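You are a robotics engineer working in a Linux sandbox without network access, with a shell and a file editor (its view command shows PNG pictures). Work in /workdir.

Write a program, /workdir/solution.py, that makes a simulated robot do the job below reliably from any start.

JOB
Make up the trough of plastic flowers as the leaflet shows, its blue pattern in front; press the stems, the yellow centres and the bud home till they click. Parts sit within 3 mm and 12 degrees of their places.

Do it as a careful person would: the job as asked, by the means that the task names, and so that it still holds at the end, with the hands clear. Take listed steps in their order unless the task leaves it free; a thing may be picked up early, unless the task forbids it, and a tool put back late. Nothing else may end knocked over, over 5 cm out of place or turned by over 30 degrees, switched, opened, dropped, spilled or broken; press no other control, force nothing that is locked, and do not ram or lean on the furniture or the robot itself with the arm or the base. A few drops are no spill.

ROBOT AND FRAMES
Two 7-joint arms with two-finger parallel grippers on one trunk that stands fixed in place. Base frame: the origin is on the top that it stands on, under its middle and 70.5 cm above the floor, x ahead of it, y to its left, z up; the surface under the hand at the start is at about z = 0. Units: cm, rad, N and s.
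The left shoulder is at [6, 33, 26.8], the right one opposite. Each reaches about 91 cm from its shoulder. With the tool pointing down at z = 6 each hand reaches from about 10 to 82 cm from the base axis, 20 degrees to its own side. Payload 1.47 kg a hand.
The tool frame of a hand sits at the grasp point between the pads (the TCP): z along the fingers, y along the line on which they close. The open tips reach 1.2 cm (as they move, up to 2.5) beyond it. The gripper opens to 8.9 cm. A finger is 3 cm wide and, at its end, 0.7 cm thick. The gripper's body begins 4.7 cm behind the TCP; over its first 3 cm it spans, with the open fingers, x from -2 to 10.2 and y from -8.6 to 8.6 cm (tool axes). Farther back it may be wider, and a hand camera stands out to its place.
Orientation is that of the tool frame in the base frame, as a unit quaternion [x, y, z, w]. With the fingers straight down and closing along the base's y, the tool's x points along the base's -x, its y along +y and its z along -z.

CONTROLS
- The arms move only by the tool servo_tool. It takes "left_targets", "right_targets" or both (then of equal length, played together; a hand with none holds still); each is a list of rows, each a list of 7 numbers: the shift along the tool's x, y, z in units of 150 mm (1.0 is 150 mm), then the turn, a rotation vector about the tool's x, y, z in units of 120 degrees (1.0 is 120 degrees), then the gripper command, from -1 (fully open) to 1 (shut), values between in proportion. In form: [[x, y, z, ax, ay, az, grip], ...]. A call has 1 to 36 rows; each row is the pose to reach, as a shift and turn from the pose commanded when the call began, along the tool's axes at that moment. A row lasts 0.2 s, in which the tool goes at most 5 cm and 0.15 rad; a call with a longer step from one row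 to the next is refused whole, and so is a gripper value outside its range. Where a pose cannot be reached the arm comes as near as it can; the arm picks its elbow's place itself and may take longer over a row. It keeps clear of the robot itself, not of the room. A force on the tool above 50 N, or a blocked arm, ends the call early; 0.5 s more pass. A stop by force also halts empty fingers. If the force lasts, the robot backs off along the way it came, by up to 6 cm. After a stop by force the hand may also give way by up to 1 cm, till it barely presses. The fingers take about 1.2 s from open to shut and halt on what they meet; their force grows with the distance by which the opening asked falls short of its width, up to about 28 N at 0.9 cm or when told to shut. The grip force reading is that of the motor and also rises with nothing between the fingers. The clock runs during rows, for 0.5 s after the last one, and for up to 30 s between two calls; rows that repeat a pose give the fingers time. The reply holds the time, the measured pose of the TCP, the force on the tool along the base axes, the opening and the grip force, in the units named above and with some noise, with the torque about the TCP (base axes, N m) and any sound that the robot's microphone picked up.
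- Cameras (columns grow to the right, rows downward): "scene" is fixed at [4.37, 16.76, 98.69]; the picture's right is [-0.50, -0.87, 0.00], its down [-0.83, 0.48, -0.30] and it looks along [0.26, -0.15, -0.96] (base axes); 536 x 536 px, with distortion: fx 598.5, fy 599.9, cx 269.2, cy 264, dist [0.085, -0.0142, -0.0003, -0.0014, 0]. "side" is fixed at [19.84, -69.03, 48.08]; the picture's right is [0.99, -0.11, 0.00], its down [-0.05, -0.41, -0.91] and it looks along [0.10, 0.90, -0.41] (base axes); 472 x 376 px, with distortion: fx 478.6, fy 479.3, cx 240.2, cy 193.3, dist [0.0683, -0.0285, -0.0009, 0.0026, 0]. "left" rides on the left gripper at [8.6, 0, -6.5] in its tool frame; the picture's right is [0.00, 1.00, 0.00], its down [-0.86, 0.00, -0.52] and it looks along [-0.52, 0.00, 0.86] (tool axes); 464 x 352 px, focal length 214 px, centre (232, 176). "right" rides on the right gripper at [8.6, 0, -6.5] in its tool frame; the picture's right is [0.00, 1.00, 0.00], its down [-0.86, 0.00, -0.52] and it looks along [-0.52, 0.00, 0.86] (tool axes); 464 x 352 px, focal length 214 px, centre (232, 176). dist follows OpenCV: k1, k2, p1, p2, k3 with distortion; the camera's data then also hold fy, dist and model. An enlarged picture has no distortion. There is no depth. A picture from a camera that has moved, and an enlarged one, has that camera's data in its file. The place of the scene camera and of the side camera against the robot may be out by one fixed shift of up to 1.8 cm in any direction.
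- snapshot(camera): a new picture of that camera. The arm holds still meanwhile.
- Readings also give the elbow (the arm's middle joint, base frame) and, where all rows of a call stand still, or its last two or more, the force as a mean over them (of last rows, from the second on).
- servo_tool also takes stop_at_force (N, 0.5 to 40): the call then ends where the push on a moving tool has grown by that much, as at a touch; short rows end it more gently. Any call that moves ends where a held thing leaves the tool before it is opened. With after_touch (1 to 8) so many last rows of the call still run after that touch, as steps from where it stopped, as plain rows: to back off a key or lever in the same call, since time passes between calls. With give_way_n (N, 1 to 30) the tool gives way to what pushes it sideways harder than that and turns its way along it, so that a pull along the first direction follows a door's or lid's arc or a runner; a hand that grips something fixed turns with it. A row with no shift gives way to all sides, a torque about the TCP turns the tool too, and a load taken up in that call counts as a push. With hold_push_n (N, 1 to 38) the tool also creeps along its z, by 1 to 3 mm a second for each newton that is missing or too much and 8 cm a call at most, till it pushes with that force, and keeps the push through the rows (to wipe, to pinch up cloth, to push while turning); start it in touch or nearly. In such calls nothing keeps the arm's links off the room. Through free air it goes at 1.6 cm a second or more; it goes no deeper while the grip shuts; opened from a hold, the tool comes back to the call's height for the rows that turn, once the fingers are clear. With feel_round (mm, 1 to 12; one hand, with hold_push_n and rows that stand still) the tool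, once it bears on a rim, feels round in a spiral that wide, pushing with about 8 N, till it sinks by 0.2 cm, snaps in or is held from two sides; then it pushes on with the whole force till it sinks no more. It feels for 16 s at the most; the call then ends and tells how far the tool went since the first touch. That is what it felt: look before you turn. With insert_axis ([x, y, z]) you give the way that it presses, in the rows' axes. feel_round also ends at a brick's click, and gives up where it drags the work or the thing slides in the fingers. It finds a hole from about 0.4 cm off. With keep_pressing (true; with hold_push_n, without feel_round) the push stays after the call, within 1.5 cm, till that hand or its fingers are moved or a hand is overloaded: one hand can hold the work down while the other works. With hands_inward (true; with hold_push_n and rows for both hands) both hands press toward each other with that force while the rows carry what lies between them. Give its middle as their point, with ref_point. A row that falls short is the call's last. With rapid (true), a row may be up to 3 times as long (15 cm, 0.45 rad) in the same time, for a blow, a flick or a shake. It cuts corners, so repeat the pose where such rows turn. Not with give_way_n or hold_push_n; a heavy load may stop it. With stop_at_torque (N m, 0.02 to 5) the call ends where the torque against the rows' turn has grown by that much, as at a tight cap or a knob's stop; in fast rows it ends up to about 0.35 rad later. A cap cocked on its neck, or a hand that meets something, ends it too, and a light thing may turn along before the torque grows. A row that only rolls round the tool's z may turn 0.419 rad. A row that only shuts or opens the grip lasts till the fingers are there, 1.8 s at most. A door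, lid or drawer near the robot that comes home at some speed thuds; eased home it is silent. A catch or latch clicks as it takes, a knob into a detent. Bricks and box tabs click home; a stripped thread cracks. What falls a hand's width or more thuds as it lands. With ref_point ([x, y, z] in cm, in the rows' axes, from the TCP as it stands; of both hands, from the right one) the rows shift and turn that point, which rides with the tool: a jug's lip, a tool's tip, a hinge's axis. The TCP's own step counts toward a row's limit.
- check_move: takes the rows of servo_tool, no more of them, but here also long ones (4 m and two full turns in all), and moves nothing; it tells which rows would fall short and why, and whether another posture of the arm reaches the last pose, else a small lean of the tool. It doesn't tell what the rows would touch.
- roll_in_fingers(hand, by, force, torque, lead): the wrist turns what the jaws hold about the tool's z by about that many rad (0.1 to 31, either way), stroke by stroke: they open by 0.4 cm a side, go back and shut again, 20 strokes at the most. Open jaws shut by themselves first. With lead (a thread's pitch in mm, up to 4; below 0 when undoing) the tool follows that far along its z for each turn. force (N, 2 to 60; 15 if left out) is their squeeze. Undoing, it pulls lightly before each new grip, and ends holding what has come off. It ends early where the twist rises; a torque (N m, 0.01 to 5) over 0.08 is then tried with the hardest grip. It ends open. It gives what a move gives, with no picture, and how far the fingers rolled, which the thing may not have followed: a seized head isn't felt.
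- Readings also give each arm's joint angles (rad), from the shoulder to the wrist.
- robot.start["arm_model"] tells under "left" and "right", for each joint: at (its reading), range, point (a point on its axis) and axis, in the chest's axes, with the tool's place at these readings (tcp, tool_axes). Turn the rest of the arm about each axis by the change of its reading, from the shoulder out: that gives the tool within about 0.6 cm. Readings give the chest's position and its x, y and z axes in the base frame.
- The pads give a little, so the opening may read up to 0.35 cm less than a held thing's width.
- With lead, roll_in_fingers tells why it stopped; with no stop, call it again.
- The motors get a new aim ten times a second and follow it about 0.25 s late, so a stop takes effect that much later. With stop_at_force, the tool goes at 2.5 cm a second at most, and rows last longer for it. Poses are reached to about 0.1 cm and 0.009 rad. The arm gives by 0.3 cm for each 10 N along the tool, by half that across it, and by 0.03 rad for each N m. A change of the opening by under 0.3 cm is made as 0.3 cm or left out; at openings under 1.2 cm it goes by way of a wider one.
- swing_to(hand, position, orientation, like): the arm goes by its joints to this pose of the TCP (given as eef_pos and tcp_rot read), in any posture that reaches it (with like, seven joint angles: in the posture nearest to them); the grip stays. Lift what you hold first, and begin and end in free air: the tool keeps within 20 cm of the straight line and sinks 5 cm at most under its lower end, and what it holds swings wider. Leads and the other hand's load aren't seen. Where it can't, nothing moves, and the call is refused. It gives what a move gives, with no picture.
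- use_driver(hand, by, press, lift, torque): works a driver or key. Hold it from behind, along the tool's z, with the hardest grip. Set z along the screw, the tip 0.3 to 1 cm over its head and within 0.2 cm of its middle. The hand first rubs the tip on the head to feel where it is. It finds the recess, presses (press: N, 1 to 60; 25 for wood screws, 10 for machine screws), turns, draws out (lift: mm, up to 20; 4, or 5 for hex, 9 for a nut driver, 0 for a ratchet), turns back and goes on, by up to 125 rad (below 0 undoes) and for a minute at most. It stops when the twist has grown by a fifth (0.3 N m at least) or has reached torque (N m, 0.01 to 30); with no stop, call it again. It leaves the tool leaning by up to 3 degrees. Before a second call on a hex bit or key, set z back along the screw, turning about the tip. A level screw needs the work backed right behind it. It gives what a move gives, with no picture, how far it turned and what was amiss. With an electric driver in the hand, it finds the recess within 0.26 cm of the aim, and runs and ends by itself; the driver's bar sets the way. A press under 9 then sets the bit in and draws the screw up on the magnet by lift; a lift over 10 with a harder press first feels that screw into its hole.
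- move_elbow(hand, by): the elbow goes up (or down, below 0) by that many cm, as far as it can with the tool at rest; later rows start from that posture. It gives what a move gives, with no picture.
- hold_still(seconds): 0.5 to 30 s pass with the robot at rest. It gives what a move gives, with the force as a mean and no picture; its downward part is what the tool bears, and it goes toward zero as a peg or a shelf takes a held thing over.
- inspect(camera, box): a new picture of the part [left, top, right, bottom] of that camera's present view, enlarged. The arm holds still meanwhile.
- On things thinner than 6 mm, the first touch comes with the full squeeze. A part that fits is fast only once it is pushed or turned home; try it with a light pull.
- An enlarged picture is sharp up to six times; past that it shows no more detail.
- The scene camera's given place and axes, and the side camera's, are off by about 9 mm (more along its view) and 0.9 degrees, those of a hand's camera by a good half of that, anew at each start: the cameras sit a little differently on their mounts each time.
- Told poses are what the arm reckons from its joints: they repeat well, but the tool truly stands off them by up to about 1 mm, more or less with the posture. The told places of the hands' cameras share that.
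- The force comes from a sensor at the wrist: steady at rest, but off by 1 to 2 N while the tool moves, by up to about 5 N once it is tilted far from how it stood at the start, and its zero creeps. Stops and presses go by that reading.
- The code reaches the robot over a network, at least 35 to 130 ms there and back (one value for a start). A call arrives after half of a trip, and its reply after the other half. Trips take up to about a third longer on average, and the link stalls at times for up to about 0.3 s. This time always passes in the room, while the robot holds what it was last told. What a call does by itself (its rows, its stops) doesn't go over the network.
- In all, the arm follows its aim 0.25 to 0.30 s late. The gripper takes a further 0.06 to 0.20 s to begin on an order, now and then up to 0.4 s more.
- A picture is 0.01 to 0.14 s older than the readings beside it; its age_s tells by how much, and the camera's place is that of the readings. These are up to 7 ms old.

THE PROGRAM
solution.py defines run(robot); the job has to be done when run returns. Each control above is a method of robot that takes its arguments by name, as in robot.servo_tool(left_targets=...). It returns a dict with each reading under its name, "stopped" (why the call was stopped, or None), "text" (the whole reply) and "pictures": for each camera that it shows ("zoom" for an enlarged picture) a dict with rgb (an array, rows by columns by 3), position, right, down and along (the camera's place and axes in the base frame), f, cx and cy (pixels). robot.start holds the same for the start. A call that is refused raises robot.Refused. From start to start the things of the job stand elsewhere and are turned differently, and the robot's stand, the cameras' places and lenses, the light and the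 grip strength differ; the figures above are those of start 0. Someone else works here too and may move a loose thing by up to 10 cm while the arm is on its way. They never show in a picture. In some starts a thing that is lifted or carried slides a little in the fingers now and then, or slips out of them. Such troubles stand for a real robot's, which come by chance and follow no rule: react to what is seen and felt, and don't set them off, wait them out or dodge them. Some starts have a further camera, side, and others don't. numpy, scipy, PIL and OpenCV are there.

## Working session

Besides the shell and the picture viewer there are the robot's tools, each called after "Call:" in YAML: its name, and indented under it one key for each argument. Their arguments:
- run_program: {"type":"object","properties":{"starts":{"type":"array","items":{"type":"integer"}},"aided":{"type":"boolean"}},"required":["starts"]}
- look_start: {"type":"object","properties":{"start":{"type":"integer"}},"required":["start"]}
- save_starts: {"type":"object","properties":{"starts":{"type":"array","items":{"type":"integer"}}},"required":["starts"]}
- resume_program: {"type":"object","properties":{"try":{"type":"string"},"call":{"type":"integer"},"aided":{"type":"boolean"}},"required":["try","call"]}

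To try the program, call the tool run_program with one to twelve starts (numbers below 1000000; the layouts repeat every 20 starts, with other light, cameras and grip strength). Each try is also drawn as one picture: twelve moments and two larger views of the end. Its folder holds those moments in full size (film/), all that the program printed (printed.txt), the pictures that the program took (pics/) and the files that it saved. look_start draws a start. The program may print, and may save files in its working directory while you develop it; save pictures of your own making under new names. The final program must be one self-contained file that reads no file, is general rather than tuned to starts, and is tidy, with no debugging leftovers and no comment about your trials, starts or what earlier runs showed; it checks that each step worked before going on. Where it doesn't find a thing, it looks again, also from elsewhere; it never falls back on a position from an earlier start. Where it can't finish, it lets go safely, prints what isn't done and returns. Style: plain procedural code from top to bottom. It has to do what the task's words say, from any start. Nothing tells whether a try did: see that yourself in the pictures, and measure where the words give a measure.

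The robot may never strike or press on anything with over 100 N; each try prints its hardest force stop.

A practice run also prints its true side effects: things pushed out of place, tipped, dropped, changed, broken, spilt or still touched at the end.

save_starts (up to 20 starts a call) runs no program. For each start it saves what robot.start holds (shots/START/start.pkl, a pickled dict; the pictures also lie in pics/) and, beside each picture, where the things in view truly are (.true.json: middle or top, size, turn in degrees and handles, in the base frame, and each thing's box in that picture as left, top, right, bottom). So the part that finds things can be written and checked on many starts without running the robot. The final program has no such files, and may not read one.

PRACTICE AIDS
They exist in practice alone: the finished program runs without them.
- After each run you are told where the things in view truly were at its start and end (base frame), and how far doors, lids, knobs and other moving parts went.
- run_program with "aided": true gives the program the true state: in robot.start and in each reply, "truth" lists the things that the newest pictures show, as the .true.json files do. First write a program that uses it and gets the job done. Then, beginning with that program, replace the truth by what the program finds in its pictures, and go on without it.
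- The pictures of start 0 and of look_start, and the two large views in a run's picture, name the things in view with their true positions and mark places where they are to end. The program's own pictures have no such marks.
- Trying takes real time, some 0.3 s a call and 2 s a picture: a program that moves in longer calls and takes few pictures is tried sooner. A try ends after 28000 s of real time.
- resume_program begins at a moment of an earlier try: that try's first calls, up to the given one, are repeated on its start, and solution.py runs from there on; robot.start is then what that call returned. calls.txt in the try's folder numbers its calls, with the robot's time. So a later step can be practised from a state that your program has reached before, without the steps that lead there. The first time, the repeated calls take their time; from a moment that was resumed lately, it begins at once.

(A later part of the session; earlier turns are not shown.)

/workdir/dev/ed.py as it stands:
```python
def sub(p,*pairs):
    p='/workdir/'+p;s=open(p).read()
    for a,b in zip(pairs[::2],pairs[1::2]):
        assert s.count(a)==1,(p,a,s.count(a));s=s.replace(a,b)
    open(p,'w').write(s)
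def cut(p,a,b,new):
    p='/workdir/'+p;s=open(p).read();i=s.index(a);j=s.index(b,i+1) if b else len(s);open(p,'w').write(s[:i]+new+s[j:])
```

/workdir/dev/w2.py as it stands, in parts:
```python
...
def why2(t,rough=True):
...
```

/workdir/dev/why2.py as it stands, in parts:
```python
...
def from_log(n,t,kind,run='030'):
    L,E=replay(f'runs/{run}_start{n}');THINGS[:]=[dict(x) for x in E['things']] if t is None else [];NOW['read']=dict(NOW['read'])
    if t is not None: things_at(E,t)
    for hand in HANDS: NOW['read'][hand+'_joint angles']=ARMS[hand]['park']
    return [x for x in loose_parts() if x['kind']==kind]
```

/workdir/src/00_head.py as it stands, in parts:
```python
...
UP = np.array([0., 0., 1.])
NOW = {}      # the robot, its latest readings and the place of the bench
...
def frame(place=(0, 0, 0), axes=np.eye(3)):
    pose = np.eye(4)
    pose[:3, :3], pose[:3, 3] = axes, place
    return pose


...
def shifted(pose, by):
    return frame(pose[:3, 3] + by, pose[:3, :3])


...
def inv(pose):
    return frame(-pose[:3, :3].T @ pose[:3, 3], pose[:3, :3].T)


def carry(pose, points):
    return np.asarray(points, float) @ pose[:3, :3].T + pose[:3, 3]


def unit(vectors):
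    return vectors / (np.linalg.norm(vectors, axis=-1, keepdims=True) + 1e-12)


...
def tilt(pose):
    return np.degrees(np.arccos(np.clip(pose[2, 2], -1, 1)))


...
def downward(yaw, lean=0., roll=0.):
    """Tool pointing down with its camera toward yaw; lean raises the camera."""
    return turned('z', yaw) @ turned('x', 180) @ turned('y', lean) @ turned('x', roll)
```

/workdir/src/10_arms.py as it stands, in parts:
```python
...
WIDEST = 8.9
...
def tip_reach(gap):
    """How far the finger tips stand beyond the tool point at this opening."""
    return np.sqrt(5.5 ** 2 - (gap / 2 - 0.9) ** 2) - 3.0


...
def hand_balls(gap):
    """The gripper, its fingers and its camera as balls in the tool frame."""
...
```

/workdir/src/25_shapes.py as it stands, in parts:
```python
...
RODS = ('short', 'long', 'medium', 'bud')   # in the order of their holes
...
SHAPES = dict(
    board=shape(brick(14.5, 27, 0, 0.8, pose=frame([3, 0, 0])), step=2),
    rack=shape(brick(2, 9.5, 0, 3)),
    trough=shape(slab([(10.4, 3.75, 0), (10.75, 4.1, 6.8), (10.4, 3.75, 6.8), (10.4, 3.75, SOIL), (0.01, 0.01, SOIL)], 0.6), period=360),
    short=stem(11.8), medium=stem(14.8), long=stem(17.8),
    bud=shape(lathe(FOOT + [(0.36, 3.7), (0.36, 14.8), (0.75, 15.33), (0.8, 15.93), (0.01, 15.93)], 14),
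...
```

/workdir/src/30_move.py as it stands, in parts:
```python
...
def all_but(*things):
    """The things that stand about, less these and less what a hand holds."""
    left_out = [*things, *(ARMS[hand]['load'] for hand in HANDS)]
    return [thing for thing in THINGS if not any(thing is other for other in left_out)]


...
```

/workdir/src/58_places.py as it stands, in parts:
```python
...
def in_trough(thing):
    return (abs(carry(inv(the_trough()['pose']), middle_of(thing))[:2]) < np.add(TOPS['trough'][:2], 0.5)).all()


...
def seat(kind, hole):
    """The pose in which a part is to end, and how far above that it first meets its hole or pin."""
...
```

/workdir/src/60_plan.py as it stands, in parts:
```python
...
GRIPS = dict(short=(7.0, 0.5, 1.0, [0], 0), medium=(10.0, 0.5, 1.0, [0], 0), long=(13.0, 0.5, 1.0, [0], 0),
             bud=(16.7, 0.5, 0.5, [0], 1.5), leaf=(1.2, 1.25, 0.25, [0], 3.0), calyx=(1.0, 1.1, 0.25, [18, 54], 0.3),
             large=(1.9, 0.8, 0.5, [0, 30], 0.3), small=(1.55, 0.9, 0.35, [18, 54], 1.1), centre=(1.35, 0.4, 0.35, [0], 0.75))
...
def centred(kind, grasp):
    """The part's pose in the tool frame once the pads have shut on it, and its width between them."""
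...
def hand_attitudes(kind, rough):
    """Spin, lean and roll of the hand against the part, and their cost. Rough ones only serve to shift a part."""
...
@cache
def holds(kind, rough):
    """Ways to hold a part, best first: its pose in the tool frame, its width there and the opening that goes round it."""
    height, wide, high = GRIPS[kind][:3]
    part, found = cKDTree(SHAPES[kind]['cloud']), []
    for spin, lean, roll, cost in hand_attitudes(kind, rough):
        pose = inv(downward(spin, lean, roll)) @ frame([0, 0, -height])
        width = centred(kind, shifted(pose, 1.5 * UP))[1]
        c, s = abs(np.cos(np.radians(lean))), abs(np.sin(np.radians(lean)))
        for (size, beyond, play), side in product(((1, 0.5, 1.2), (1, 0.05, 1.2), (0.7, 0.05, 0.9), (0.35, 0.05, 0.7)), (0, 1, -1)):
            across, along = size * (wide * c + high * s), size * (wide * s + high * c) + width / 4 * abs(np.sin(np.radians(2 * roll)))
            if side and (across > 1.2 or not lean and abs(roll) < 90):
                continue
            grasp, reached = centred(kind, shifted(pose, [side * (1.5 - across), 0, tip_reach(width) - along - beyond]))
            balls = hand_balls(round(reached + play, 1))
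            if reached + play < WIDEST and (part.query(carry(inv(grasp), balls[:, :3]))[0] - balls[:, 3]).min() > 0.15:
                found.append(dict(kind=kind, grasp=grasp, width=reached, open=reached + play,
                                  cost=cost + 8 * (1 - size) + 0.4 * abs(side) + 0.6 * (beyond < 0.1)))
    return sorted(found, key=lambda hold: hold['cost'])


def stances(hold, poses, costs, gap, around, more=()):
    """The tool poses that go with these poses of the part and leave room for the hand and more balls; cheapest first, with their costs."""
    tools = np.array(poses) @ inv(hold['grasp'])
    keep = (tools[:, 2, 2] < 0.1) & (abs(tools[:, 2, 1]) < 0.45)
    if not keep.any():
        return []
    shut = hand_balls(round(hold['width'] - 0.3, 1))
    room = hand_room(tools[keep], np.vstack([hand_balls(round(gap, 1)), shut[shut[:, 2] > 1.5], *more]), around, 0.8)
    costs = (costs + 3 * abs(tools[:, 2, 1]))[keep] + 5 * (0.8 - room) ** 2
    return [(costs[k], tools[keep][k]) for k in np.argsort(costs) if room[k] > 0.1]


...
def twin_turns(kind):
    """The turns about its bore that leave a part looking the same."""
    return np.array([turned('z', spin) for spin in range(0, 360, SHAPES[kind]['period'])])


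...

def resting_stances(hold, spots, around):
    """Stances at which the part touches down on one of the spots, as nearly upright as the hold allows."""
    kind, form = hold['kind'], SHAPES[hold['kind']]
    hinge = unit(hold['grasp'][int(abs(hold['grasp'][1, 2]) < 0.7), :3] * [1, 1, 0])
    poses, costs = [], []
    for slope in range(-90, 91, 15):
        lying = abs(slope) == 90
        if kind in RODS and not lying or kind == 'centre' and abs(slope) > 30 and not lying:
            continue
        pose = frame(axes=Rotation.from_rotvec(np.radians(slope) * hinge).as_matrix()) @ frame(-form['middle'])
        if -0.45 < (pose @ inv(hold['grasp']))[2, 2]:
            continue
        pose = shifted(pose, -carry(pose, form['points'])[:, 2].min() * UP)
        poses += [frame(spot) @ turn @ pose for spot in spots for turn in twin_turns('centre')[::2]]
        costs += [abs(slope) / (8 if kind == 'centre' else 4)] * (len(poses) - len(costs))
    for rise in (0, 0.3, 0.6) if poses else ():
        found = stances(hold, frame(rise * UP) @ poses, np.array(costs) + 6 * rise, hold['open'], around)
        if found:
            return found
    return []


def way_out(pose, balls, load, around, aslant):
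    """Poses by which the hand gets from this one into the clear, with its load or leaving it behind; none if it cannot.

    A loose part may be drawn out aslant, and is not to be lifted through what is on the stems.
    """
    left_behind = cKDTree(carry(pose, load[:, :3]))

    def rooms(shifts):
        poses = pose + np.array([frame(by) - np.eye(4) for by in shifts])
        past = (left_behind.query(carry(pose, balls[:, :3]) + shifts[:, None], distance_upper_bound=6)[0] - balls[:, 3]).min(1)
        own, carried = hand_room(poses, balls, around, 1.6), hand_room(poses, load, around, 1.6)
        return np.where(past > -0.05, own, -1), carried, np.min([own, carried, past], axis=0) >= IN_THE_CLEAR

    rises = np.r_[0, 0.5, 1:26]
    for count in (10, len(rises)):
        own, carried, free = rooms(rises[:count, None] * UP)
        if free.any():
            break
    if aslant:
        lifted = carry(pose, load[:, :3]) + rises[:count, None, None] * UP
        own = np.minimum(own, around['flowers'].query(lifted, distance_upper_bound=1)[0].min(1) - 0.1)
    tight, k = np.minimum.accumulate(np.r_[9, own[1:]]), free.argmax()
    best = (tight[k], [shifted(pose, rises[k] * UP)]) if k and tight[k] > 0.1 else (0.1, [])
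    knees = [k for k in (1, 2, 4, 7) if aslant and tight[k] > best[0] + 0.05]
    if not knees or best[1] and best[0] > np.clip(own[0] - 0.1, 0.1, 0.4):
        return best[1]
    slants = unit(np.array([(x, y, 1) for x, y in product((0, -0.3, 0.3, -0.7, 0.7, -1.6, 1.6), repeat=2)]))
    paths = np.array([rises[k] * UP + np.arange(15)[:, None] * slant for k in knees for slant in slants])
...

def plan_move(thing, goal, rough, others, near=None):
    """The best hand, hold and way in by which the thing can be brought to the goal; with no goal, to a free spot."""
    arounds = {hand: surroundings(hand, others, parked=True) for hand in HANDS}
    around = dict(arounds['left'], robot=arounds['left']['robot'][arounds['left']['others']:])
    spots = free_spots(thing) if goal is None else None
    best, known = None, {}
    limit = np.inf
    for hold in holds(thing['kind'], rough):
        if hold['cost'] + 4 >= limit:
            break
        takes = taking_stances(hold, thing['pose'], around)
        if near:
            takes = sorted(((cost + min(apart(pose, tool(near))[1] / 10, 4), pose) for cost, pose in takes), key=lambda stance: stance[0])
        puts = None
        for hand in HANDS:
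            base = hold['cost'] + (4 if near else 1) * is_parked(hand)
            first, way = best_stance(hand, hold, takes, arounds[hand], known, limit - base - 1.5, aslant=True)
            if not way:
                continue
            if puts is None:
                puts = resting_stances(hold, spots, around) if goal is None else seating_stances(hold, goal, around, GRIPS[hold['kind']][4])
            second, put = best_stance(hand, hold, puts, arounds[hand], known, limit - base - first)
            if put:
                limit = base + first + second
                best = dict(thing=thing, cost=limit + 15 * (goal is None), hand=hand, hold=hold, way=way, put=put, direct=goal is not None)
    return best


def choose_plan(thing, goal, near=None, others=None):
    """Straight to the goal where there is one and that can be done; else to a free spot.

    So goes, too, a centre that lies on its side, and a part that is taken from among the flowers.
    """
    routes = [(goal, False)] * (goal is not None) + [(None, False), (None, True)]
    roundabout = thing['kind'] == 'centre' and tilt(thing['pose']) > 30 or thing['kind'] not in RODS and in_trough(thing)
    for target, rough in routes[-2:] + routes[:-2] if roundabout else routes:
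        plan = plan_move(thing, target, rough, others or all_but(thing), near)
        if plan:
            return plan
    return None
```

```bash
cd /workdir; export OMP_NUM_THREADS=1 OPENBLAS_NUM_THREADS=1; cat > /tmp/e5.py <<'EOF'
exec(open('dev/ed.py').read())
cut('src/60_plan.py','@cache\ndef holds','def stances(',
'''@cache
def body(kind):
    return cKDTree(SHAPES[kind]['cloud'])


def hold_at(kind, grasp, play, cost):
    """As a list of one or none: the part's pose in the tool frame, its width there and the opening that goes round it."""
    grasp, width = centred(kind, grasp)
    balls = hand_balls(round(width + play, 1))
    if width + play < WIDEST and (body(kind).query(carry(inv(grasp), balls[:, :3]))[0] - balls[:, 3]).min() > 0.15:
        return [dict(kind=kind, grasp=grasp, width=width, open=width + play, cost=cost)]
    return []


@cache
def holds(kind, rough):
    """Ways to hold a part, best first."""
    (height, wide, high), found = GRIPS[kind][:3], []
    for spin, lean, roll, cost in hand_attitudes(kind, rough):
        pose = inv(downward(spin, lean, roll)) @ frame([0, 0, -height])
        width = centred(kind, shifted(pose, 1.5 * UP))[1]
        c, s = abs(np.cos(np.radians(lean))), abs(np.sin(np.radians(lean)))
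        for (size, beyond, play), side in product(((1, 0.5, 1.2), (1, 0.05, 1.2), (0.7, 0.05, 0.9), (0.35, 0.05, 0.7)), (0, 1, -1)):
            across, along = size * (wide * c + high * s), size * (wide * s + high * c) + width / 4 * abs(np.sin(np.radians(2 * roll)))
            if not side or across <= 1.2 and (lean or abs(roll) == 90):
                found += hold_at(kind, shifted(pose, [side * (1.5 - across), 0, tip_reach(width) - along - beyond]), play,
                                 cost + 8 * (1 - size) + 0.4 * abs(side) + 0.6 * (beyond < 0.1))
    return sorted(found, key=lambda hold: hold['cost'])


def pinches(thing):
    """Holds on whatever sticks up of a part that lies badly, best first. The pads have to meet it about face to face."""
    kind, found = thing['kind'], []
    for yaw, lean, depth in product(range(0, 360, 15), (0, -20, 20, -40, 40), (1.6, 1.2, 0.9, 0.6)):
        pose = inv(downward(yaw, lean)) @ thing['pose']
        cloud = carry(pose, SHAPES[kind]['cloud'])
        tip = cloud[:, 2].min() + depth
        bit = cloud[cloud[:, 2] < tip]
        one, two = (bit[side * bit[:, 1] > (side * bit[:, 1]).max() - 0.08] for side in (1, -1))
        skew = cdist(one[:, ::2], two[:, ::2]).min() / np.ptp(bit[:, 1])
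        wedge = np.ptp(cloud[cloud[:, 2] < tip + 0.3, 1]) - np.ptp(bit[:, 1])
        for side in (0, 0.9, -0.9) if skew < 0.35 and wedge < 0.2 else ():
            by = [side - (one[:, 0].mean() + two[:, 0].mean()) / 2, 0, tip_reach(np.ptp(bit[:, 1])) - tip]
            found += hold_at(kind, shifted(pose, by), 0.8, 10 * skew + 20 * wedge + 4 * (1.6 - depth) + abs(side) + abs(lean) / 30)
    yield from sorted(found, key=lambda hold: hold['cost'])


''')
cut('src/60_plan.py','def resting_stances','    for rise in (0, 0.3, 0.6)',
'''def resting_stances(hold, spots, around):
    """Stances at which the part touches down on one of the spots, as nearly upright as the hold allows."""
    kind, form = hold['kind'], SHAPES[hold['kind']]
    hinge = unit(hold['grasp'][int(abs(hold['grasp'][1, 2]) < 0.7), :3] * [1, 1, 0])
    ways = [(frame(axes=Rotation.from_rotvec(np.radians(slope) * hinge).as_matrix()), abs(slope) / (8 if kind == 'centre' else 4))
            for slope in range(-90, 91, 15) if abs(slope) == 90 or kind not in RODS and (kind != 'centre' or abs(slope) <= 30)]
    if kind not in RODS:
        ways.append((downward(0) @ frame(axes=hold['grasp'][:3, :3]), 30))
    poses, costs = [], []
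    for pose, cost in ways:
        if (pose @ inv(hold['grasp']))[2, 2] < -0.45:
            pose = pose @ frame(-form['middle'])
            pose = shifted(pose, -carry(pose, form['points'])[:, 2].min() * UP)
            poses += [frame(spot) @ turn @ pose for spot in spots for turn in twin_turns('centre')[::2]]
            costs += [cost] * (len(poses) - len(costs))
''')
sub('src/60_plan.py',
'''def plan_move(thing, goal, rough, others, near=None):
    """The best hand, hold and way in by''','''def plan_move(thing, goal, choice, others, near=None):
    """The best hand, hold of this choice and way in by''',
"    for hold in holds(thing['kind'], rough):","    for hold in choice:",
"    if aslant:\n","    if aslant and NOW['whim'] < 4:\n",
"and is not to be lifted through what is on the stems.","and is lifted past what is on the stems only when all else has failed.")
cut('src/60_plan.py','def choose_plan',None,
'''def choose_plan(thing, goal, near=None, others=None):
    """Straight to the goal where there is one and that can be done; else to a free spot, by a pinch if need be.

    To a free spot goes, too, a centre that lies on its side, and a part that is taken from among the flowers.
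    """
    kind = thing['kind']
    direct = [(goal, holds(kind, False))] * (goal is not None)
    staged = [(None, holds(kind, rough)) for rough in (False, True)] + [(None, pinches(thing))] * (not others and kind not in RODS)
    roundabout = kind == 'centre' and tilt(thing['pose']) > 30 or kind not in RODS and in_trough(thing)
    for target, choice in staged + direct if roundabout else direct + staged:
        plan = plan_move(thing, target, choice, others or all_but(thing), near)
        if plan:
            return plan
    return None
''')
EOF
python /tmp/e5.py; cat > dev/r23.py <<'EOF'
exec(open('/workdir/dev/why2.py').read())
def show(p):
    print(None if not p else (p['hand'],round(p['cost']),lean(p['way'][0]),yaw(p['way'][0]),[ (w[:3,3]-p['way'][0][:3,3]).round(1).tolist() for w in p['way'][1:]],'w',round(p['hold']['width'],2),'c',round(p['hold']['cost'],1),'put',lean(p['put'][0]),p['direct'],round(tilt(p['put'][0]@p['hold']['grasp']))))
if __name__=='__main__':
  t=[x for x in from_log(67,1224,'calyx') if in_trough(x)][0]
  t0=time.time();show(choose_plan(t,seat('calyx',2)[0]));print(time.time()-t0)
  for n,tt,kind in ((61,None,'centre'),(69,None,'calyx'),(69,300,'calyx'),(64,None,'calyx')):
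    for x in from_log(n,tt,kind):
        if tt and tilt(x['pose'])<20: continue
        t0=time.time();show(choose_plan(x,None));print(n,time.time()-t0,len(list(pinches(x))))
EOF
python dev/r23.py
```

```text
None
15.934151887893677
('left', 29, 2, 164, [[0.0, 0.0, 5.0]], 'w', np.float64(1.54), 'c', np.float64(6.2), 'put', 26, False, 0)
61 8.080194473266602 1206
('right', 30, 20, 150, [[0.0, 0.0, 0.5], [3.3, -1.4, 5.3]], 'w', np.float64(3.1), 'c', np.float64(6.2), 'put', 56, False, 15)
69 6.471942186355591 258
('left', 32, 4, 1, [[0.0, 0.0, 1.0], [0.0, 3.4, 12.5]], 'w', np.float64(3.35), 'c', 4.4, 'put', -30, False, 0)
69 4.662234306335449 378
('right', 30, 0, 150, [[0.0, 0.0, 5.0]], 'w', np.float64(3.26), 'c', np.float64(5.8), 'put', 36, False, 15)
69 6.18386697769165 258
None
64 22.31166434288025 1206
```

```bash
cd /workdir; wc -l src/*; cat src/00_head.py src/10_arms.py src/20_mesh.py src/25_shapes.py
```

```text
    97 src/00_head.py
   162 src/10_arms.py
    74 src/20_mesh.py
    56 src/25_shapes.py
   357 src/30_move.py
   268 src/40_see.py
   176 src/50_survey.py
   176 src/55_find.py
    54 src/58_places.py
   263 src/60_plan.py
   354 src/70_handle.py
   249 src/80_job.py
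  2286 total
"""Make up the trough of plastic flowers as the leaflet shows.

Units are cm, N and degrees (joint angles in rad). A pose is a 4 x 4 matrix.
The file runs from the bottom layer up: poses, the arms, the shapes of the
parts, clearance and moves, seeing, handling, and last the job itself.
"""
from collections import Counter
from contextlib import suppress
from functools import cache, lru_cache
from itertools import combinations, product

import cv2
import numpy as np
from scipy import ndimage
from scipy.optimize import least_squares, linear_sum_assignment
from scipy.spatial import cKDTree
from scipy.spatial.distance import cdist
from scipy.spatial.transform import Rotation

HANDS = ('left', 'right')
UP = np.array([0., 0., 1.])
NOW = {}      # the robot, its latest readings and the place of the bench
ARMS = {}     # per hand: joints, camera mount, opening and load
THINGS = []   # what has been found: dicts with kind, colour and pose


class Trouble(Exception):
    """A step did not work out; the caller may try it anew."""


class Lost(Trouble):
    """A part has got away, and may have brushed others as it fell."""


SETBACKS = (Trouble, ValueError, IndexError, cv2.error)   # the last three come of pictures that show too little


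# ---------------------------------------------------------------- poses

def frame(place=(0, 0, 0), axes=np.eye(3)):
    pose = np.eye(4)
    pose[:3, :3], pose[:3, 3] = axes, place
    return pose


def turned(axis, degrees):
    return frame(axes=Rotation.from_euler(axis, degrees, degrees=True).as_matrix())


def shifted(pose, by):
    return frame(pose[:3, 3] + by, pose[:3, :3])


def nudged(pose, change):
    return pose @ frame(change[:3], Rotation.from_rotvec(change[3:]).as_matrix())


def inv(pose):
    return frame(-pose[:3, :3].T @ pose[:3, 3], pose[:3, :3].T)


def carry(pose, points):
    return np.asarray(points, float) @ pose[:3, :3].T + pose[:3, 3]


def unit(vectors):
    return vectors / (np.linalg.norm(vectors, axis=-1, keepdims=True) + 1e-12)


def apart(a, b):
    """Distance and angle between two poses."""
    step = inv(a) @ b
    return np.linalg.norm(step[:3, 3]), np.degrees(Rotation.from_matrix(step[:3, :3]).magnitude())


def straight(a, b, pace):
    """Poses on the straight way from a to b, at most pace cm, or five times as many degrees, apart."""
    turn, count = Rotation.from_matrix((inv(a) @ b)[:3, :3]).as_rotvec(), int(np.dot(apart(a, b), [1, 0.2]) / pace) + 1
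    return [shifted(nudged(a, np.r_[0, 0, 0, turn * share]), (b - a)[:3, 3] * share) for share in np.linspace(0, 1, count + 1)[1:]]


def tilt(pose):
    return np.degrees(np.arccos(np.clip(pose[2, 2], -1, 1)))


def heading(pose):
    return np.degrees(np.arctan2(pose[1, 0] - pose[0, 1], pose[0, 0] + pose[1, 1]))


def wrapped(degrees, period=360.):
    return (degrees + period / 2) % period - period / 2


def downward(yaw, lean=0., roll=0.):
    """Tool pointing down with its camera toward yaw; lean raises the camera."""
    return turned('z', yaw) @ turned('x', 180) @ turned('y', lean) @ turned('x', roll)


# ---------------------------------------------------------------- the arms

UPPER_ARM = np.array([5.25, 0, 29.3])
FOREARM = np.array([-7.75, 0, 34.25])
WRIST = np.array([-7.6, 0, 24.68])
HINGES = (2, 1, 2, 1, 2, 1, 2)
WIDEST = 8.9
# Within these joint angles the elbow is up and the wrist is not flipped.
NATURAL = np.array([[-2.3, 2.3], [-1.5, 1.8], [-1.2, 1.2], [0.5, 3.1], [-1.7, 1.7], [-0.3, 2.9], [-3.0, 3.0]])


def about_z(angle):
    c, s, o = np.cos(angle), np.sin(angle), np.zeros(len(angle))
    return np.stack([c, -s, o, s, c, o, o, o, o + 1], -1).reshape(-1, 3, 3)


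def about_y(angle):
    c, s, o = np.cos(angle), np.sin(angle), np.zeros(len(angle))
    return np.stack([c, o, s, o, o + 1, o, -s, o, c], -1).reshape(-1, 3, 3)


def read_arms(start):
    for hand in HANDS:
        model = start['arm_model'][hand]
        back, signs = np.eye(3), []
        for axis, at, k in zip(model['axis'], model['at'], HINGES):
            signs.append(np.sign((back @ axis)[k]))
            back = back @ Rotation.from_rotvec(-at * unit(np.array(axis))).as_matrix()
        ARMS[hand] = dict(
            signs=np.array(signs), range=np.array(model['range']),
            shoulder=np.array(model['point'][0]) + start['chest position'],
            roll=np.radians(heading(back @ np.array(model['tool_axes']).T)),
            gap=start[hand + '_finger_gap'], load=None, mount=np.eye(4))


def links(hand, joints):
    """Origins and axes of the seven links, for each row of joint angles."""
    arm = ARMS[hand]
    t = np.atleast_2d(joints) * arm['signs']
    axes = [about_z(t[:, 0])]
    for k in range(1, 6):
        axes.append(axes[-1] @ (about_y if k % 2 else about_z)(t[:, k]))
    axes.append(axes[-1] @ about_z(t[:, 6] + arm['roll']))
    shoulder = np.tile(arm['shoulder'], (len(t), 1))
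    elbow = shoulder + axes[2] @ UPPER_ARM
    wrist = elbow + axes[3] @ FOREARM
    origins = [shoulder, shoulder, elbow, elbow, wrist, wrist, wrist + axes[5] @ WRIST]
    return np.stack(origins, 1), np.stack(axes, 1)


def tool_at(hand, joints):
    origins, axes = links(hand, joints)
    return frame(origins[0, 6], axes[0, 6])


def spare(joints, limits):
    """How far each joint is from the nearer of its limits."""
    return np.minimum(joints - limits[:, 0], limits[:, 1] - joints)


def postures(hand, pose, count=240):
    """Joint angles that give this tool pose, sampled along the last joint."""
    arm = ARMS[hand]
    t7 = np.linspace(-3.0, 3.0, count)
    sixth = pose[:3, :3] @ about_z(-t7 - arm['roll'])
    line = pose[:3, 3] - sixth @ WRIST - arm['shoulder']
    span = np.linalg.norm(line, axis=1)
    a, b = np.linalg.norm(UPPER_ARM), np.linalg.norm(FOREARM)
    bend = (span ** 2 - a ** 2 - b ** 2) / (2 * a * b)
    t4 = np.arctan2(*UPPER_ARM[::2]) - np.arctan2(*FOREARM[::2]) + np.arccos(np.clip(bend, -1, 1))
    chord = UPPER_ARM + about_y(t4) @ FOREARM
    slant = np.arctan2(chord[:, 0], chord[:, 2])
    aim = about_z(np.arctan2(line[:, 1], line[:, 0])) @ about_y(np.arccos(line[:, 2] / span))
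    y = np.einsum('nji,nj->ni', aim, sixth[:, :, 1])
    swivel = -np.cos(t4 - slant) * y[:, 2] / (np.sin(t4 - slant) * np.hypot(y[:, 0], y[:, 1]) + 1e-12)
    found = []
    for side in (1, -1):
        psi = np.arctan2(y[:, 1], y[:, 0]) + side * np.arccos(np.clip(swivel, -1, 1))
        third = aim @ about_z(psi) @ about_y(-slant)
        rest = np.swapaxes(third @ about_y(t4), 1, 2) @ sixth
        t5, t6 = np.arctan2(-rest[:, 0, 1], rest[:, 1, 1]), np.arctan2(-rest[:, 2, 0], rest[:, 2, 2])
        for s in (1, -1):
            t1 = np.arctan2(s * third[:, 1, 2], s * third[:, 0, 2])
            t2 = s * np.arccos(np.clip(third[:, 2, 2], -1, 1))
            t3 = np.arctan2(s * third[:, 2, 1], -s * third[:, 2, 0])
            joints = np.stack([t1, t2, t3, t4, t5, t6, t7], 1) * arm['signs']
            found.append(joints[(spare(joints, arm['range']) > 0.12).all(1) & (abs(bend) < 0.985) & (abs(swivel) < 1)])
    return np.concatenate(found)


def leverage(origins, axes):
    """How the tool shifts (in units of 30 cm) and turns as each joint turns."""
    hinges = axes[:, range(7), :, HINGES].transpose(1, 0, 2)
    return np.concatenate([np.cross(hinges, origins[:, 6:] - origins) / 30, hinges], 2).transpose(0, 2, 1)


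def agility(hand, joints):
    """About 0.3 in a handy posture; near 0 where the tool can hardly move in some direction."""
    return np.linalg.svd(leverage(*links(hand, joints)), compute_uv=False)[:, -1]


def led(hand, joints, poses):
    """The postures that the arm takes up, from each of these, as its tool is led through poses close together.

    It turns its joints as little as it can.
    """
    joints, found = np.atleast_2d(joints), []
    for pose in poses:
        for _ in range(2):
            origins, axes = links(hand, joints)
            miss = np.c_[(pose[:3, 3] - origins[:, 6]) / 30, np.cross(axes[:, 6], pose[:3, :3], axisa=1, axisb=0).sum(1) / 2]
            lever = leverage(origins, axes)
            pull = np.linalg.solve(lever @ lever.transpose(0, 2, 1) + 1e-4 * np.eye(6), miss[..., None])
            joints = joints + (lever * pull).sum(1) * ARMS[hand]['signs']
        found.append(joints)
    return np.array(found)


def tip_reach(gap):
    """How far the finger tips stand beyond the tool point at this opening."""
    return np.sqrt(5.5 ** 2 - (gap / 2 - 0.9) ** 2) - 3.0


def chain(points, radius):
    """Balls (x, y, z, r) along a broken line."""
    balls = [[*points[0], radius]]
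        count = int(np.ceil(np.linalg.norm(np.subtract(b, a)) / radius))
        balls += [[*p, radius] for p in np.linspace(a, b, count + 1)[1:]]
    return balls


ARM_HULL = [
    (1, chain([(0, 0, 0), (0, -8, 0), (0, -8, 9), (0, 0, 13), (0, 0, 20)], 5.5)),
    (2, chain([(-5.25, 0, -9), (-3, -5, -4), (0, -6, 0)], 5.5)),
    (3, chain([(0, 6, 0), (-7.75, 3, 3), (-7.75, 0, 16)], 6.0)),
    (4, chain([(0, 0, -18), (0, 8, -9), (0, 8, 0), (0, -2, 0)], 4.8)),
    (5, chain([(0, 0, 0), (-7.6, 0, 0)], 5.3) + chain([(-7.6, 0, 4), (-7.6, 0, 9)], 4.6))]
ARM_LINK = np.array([k for k, balls in ARM_HULL for _ in balls])
ARM_BALLS = np.array([ball for _, balls in ARM_HULL for ball in balls], float)


@lru_cache(maxsize=200)
def hand_balls(gap):
    """The gripper, its fingers and its camera as balls in the tool frame."""
    tip, y = tip_reach(gap), gap / 2
    half = chain([(x, y + 0.35, tip - z) for x, z in ((-1.15, 3.7), (-1.15, 0.36), (1.15, 0.36), (1.15, 3.7))], 0.36)
    half += chain([(0, y + 0.7, tip - 1.3), (0, y + 0.7, tip - 3.7)], 0.7)
    for x in (-0.6, 0.6):
        half += chain([(x, y + 1.3, tip - 4.9), (x, y + 2.8, tip - 6.0), (x / 3, 4.1 + 0.36 * gap, tip - 7.0)], 1.3)
        half += [[x, 1.1, -6.7, 2.2], [x, 3.3, -6.7, 2.2]]
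    half += [[0, 0.7, -9.5, 3.4], [0, 2.2, -9.5, 3.4], [0, 1.5, -13, 4.0]]
    middle = [[-4.2, 0, -9, 2.3], [-4.2, 0, -11.3, 2.3], [8.9, 0, -7.0, 2.3], [6.2, 0, -10.2, 1.4]]
    return np.vstack([half, np.array(half) * [1, -1, 1, 1], middle])


def arm_points(hand, joints):
    origins, axes = links(hand, joints)
    centres = ARM_BALLS[:, :3] * [1, 1 if hand == 'left' else -1, 1]
    return origins[:, ARM_LINK] + np.einsum('nkij,kj->nki', axes[:, ARM_LINK], centres)


# ---------------------------------------------------------------- shapes

def grid_faces(rows, columns, closed):
    index = np.arange(rows * columns).reshape(rows, columns)
    if closed:
        index = np.c_[index, index[:, 0]]
    a, b, c, d = (part.ravel() for part in (index[:-1, :-1], index[:-1, 1:], index[1:, 1:], index[1:, :-1]))
    return np.r_[np.c_[a, b, c], np.c_[a, c, d]]


def lathe(profile, sides=20):
    """A round piece from (radius, height) pairs."""
    angles = np.arange(sides) * 2 * np.pi / sides
    points = [(r * np.cos(a), r * np.sin(a), z) for r, z in profile for a in angles]
    return [(np.array(points), grid_faces(len(profile), sides, True))]


def slab(profile, corner, pose=np.eye(4)):
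    """A box-like piece with cut corners from (half length, half width, height) rings."""
    points = []
    for x, y, z in profile:
        cut = min(corner, x / 2, y / 2)
        half = [(x, y - cut, z), (x - cut, y, z), (cut - x, y, z), (-x, y - cut, z)]
        points += half + [(-u, -v, w) for u, v, w in half]
    return [(carry(pose, points), grid_faces(len(profile), 8, True))]


def brick(x, y, low, high, corner=0.02, pose=np.eye(4)):
    return slab([(0.01, 0.01, low), (x, y, low), (x, y, high), (0.01, 0.01, high)], corner, pose)


def hub(radius, height):
    return lathe([(0.01, 0), (radius, 0), (radius, height), (0.01, height)])


def petals(count, ribs):
    """A ring of petals. A rib is radius, height, half width, and how far its ends lie in and up."""
    points = [(r - inward * a * a, half * a, z + rise * a * a)
              for r, z, half, inward, rise in ribs for a in np.linspace(-1, 1, 5)]
    return [(carry(turned('z', 360 * k / count), points), grid_faces(len(ribs), 5, False)) for k in range(count)]


def thinned(points, step):
    return points[np.unique(np.round(points / step) @ [1e8, 1e4, 1], return_index=True)[1]]


def surface(pieces, step):
    """Points all over the pieces, about a step apart."""
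    cloud = []
    for points, faces in pieces:
        for a, b, c in points[faces]:
            n, m, o = (int(np.linalg.norm(side) / step) + 2 for side in (a - b, b - c, c - a))
            a, b, c = (a, b, c) if n <= min(m, o) else (b, c, a) if m <= o else (c, a, b)
            cloud.append(np.linspace(np.linspace(a, b, min(n, m, o)), c, max(n, m, o)).reshape(-1, 3))
    return thinned(np.vstack(cloud), step)


def shape(pieces, unseen=(), step=0.22, **facts):
    """Join pieces to one mesh. Unseen pieces have another colour: they take up room, but their edges are not looked for."""
    whole = [*pieces, *unseen]
    starts = np.cumsum([0] + [len(points) for points, _ in whole])
    points = np.vstack([points for points, _ in whole])
    faces = np.vstack([faces + start for (_, faces), start in zip(whole, starts)])
    sides = {}
    for k, face in enumerate(faces[:sum(len(own) for _, own in pieces)]):
        for a, b in zip(face, np.roll(face, 1)):
            sides.setdefault((min(a, b), max(a, b)), []).append(k)
    cloud = surface(whole, step)
    middle = np.array([0, 0, (cloud[:, 2].min() + cloud[:, 2].max()) / 2])
    return dict(pieces=pieces, points=points, faces=faces, edges=np.array(list(sides)), cloud=cloud, middle=middle,
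                beside=np.array([(pair[0], pair[-1]) for pair in sides.values()]), height=cloud[:, 2].max(),
                radius=np.linalg.norm(cloud - middle, axis=1).max(), **facts)


FOOT = [(0.01, 0), (0.38, 0), (0.49, 0.15), (0.49, 3.7)]
COLLAR = 4.06
PIN = 3.65
SOIL = 6.2
ROUND = 15
RODS = ('short', 'long', 'medium', 'bud')   # in the order of their holes
HOLES = np.array([[-7.5, 0, SOIL], [0, 0, SOIL], [7.5, 0, SOIL], [4.0, 2.4, SOIL]])
BLOOMS = ('red', 'pink', 'orange')
# The lines of the leaflet, in its order: kind, colour and hole.
LEAFLET = ([(RODS[hole], 'green', hole) for hole in (0, 2, 1)]
           + [(kind, 'green', hole) for kind in ('leaf', 'calyx') for hole in (0, 2, 1)]
           + [(kind, BLOOMS[hole], hole) for kind in ('large', 'small') for hole in (0, 2, 1)]
           + [('centre', 'yellow', hole) for hole in (0, 2, 1)] + [('bud', 'green', 3)])
STACK = dict(calyx=0, large=1.16, small=1.76, centre=2.36)   # heights on the pin
FOOT_DEPTH = 2.5


def stem(length):
    shaft = [(0.7, 3.85), (0.7, COLLAR), (0.42, COLLAR), (0.42, length - PIN)]
    pin = [(0.26, length - PIN), (0.26, length - 0.12), (0.19, length), (0.01, length)]
    return shape(lathe(FOOT + shaft + pin, 14), period=ROUND)


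def pads(gap):
    """The ends of the fingers in the tool frame."""
    pieces = []
    for side in (0, 180):
        pose = turned('z', side) @ frame([0.06 * (1 - side / 90), gap / 2, tip_reach(gap) - 2.03]) @ turned('x', -90)
        pieces += brick(1.5, 1.95, 0, 0.2, 0.28, pose) + brick(1.5, 2.06, 0.2, 0.7, 0.18, pose) + brick(0.72, 1.3, 0.7, 1.39, 0.35, pose)
    return shape(pieces)


SHAPES = dict(
    board=shape(brick(14.5, 27, 0, 0.8, pose=frame([3, 0, 0])), step=2),
    rack=shape(brick(2, 9.5, 0, 3)),
    trough=shape(slab([(10.4, 3.75, 0), (10.75, 4.1, 6.8), (10.4, 3.75, 6.8), (10.4, 3.75, SOIL), (0.01, 0.01, SOIL)], 0.6), period=360),
    short=stem(11.8), medium=stem(14.8), long=stem(17.8),
    bud=shape(lathe(FOOT + [(0.36, 3.7), (0.36, 14.8), (0.75, 15.33), (0.8, 15.93), (0.01, 15.93)], 14),
              lathe([(0.8, 15.93), (0.98, 16.64), (0.81, 17.62), (0.19, 18.54), (0.01, 18.54)]), period=ROUND),
    leaf=shape(hub(0.79, 1.37) + petals(2, [
        [0.66, 0.52, 0.21, 0.02, -0.11], [1.21, 0.92, 0.94, -0.11, 0.12], [1.73, 1.18, 1.15, -0.03, 0.18],
        [2.35, 1.45, 1.09, 0.05, 0.2], [3.01, 1.62, 0.72, 0.09, 0.12], [3.61, 1.53, 0.12, 0.02, 0.03]]), period=180),
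    calyx=shape(hub(0.8, 1.16) + petals(5, [
        [0.56, 0.66, 0.11, 0.04, 0.05], [0.92, 0.78, 0.41, -0.07, 0.09], [1.19, 0.88, 0.47, -0.04, 0.05],
        [1.5, 0.99, 0.42, -0.05, 0], [1.79, 1.02, 0.3, 0.08, 0.01]]), period=72),
    large=shape(hub(0.61, 0.6) + petals(6, [
        [0.55, 0.22, 0.3, 0.08, 0], [1.61, 0.48, 0.84, 0.15, -0.04], [2.49, 0.73, 1.22, 0.39, -0.11],
        [2.67, 1.01, 1.39, 0.38, -0.06], [2.82, 1.63, 1.18, 0.2, -0.09], [2.94, 2.06, 0.84, 0.12, 0.03],
        [3.0, 2.27, 0.43, 0.06, 0.01]]), period=60),
    small=shape(hub(0.61, 0.6) + petals(5, [
        [0.55, 0.2, 0.33, 0.11, 0], [1.29, 0.35, 0.78, 0.24, -0.03], [1.72, 0.45, 1.05, 0.35, -0.04],
        [1.85, 0.83, 1.14, 0.35, -0.09], [1.98, 1.43, 0.92, 0.26, 0.1], [2.04, 1.78, 0.65, 0.11, -0.07],
        [2.06, 1.86, 0.28, 0.05, 0.01]]), period=72),
    centre=shape(lathe([(0.01, 0), (0.805, 0), (0.805, 1.57), (0.4, 1.99), (0.01, 1.99)]), period=ROUND))
```

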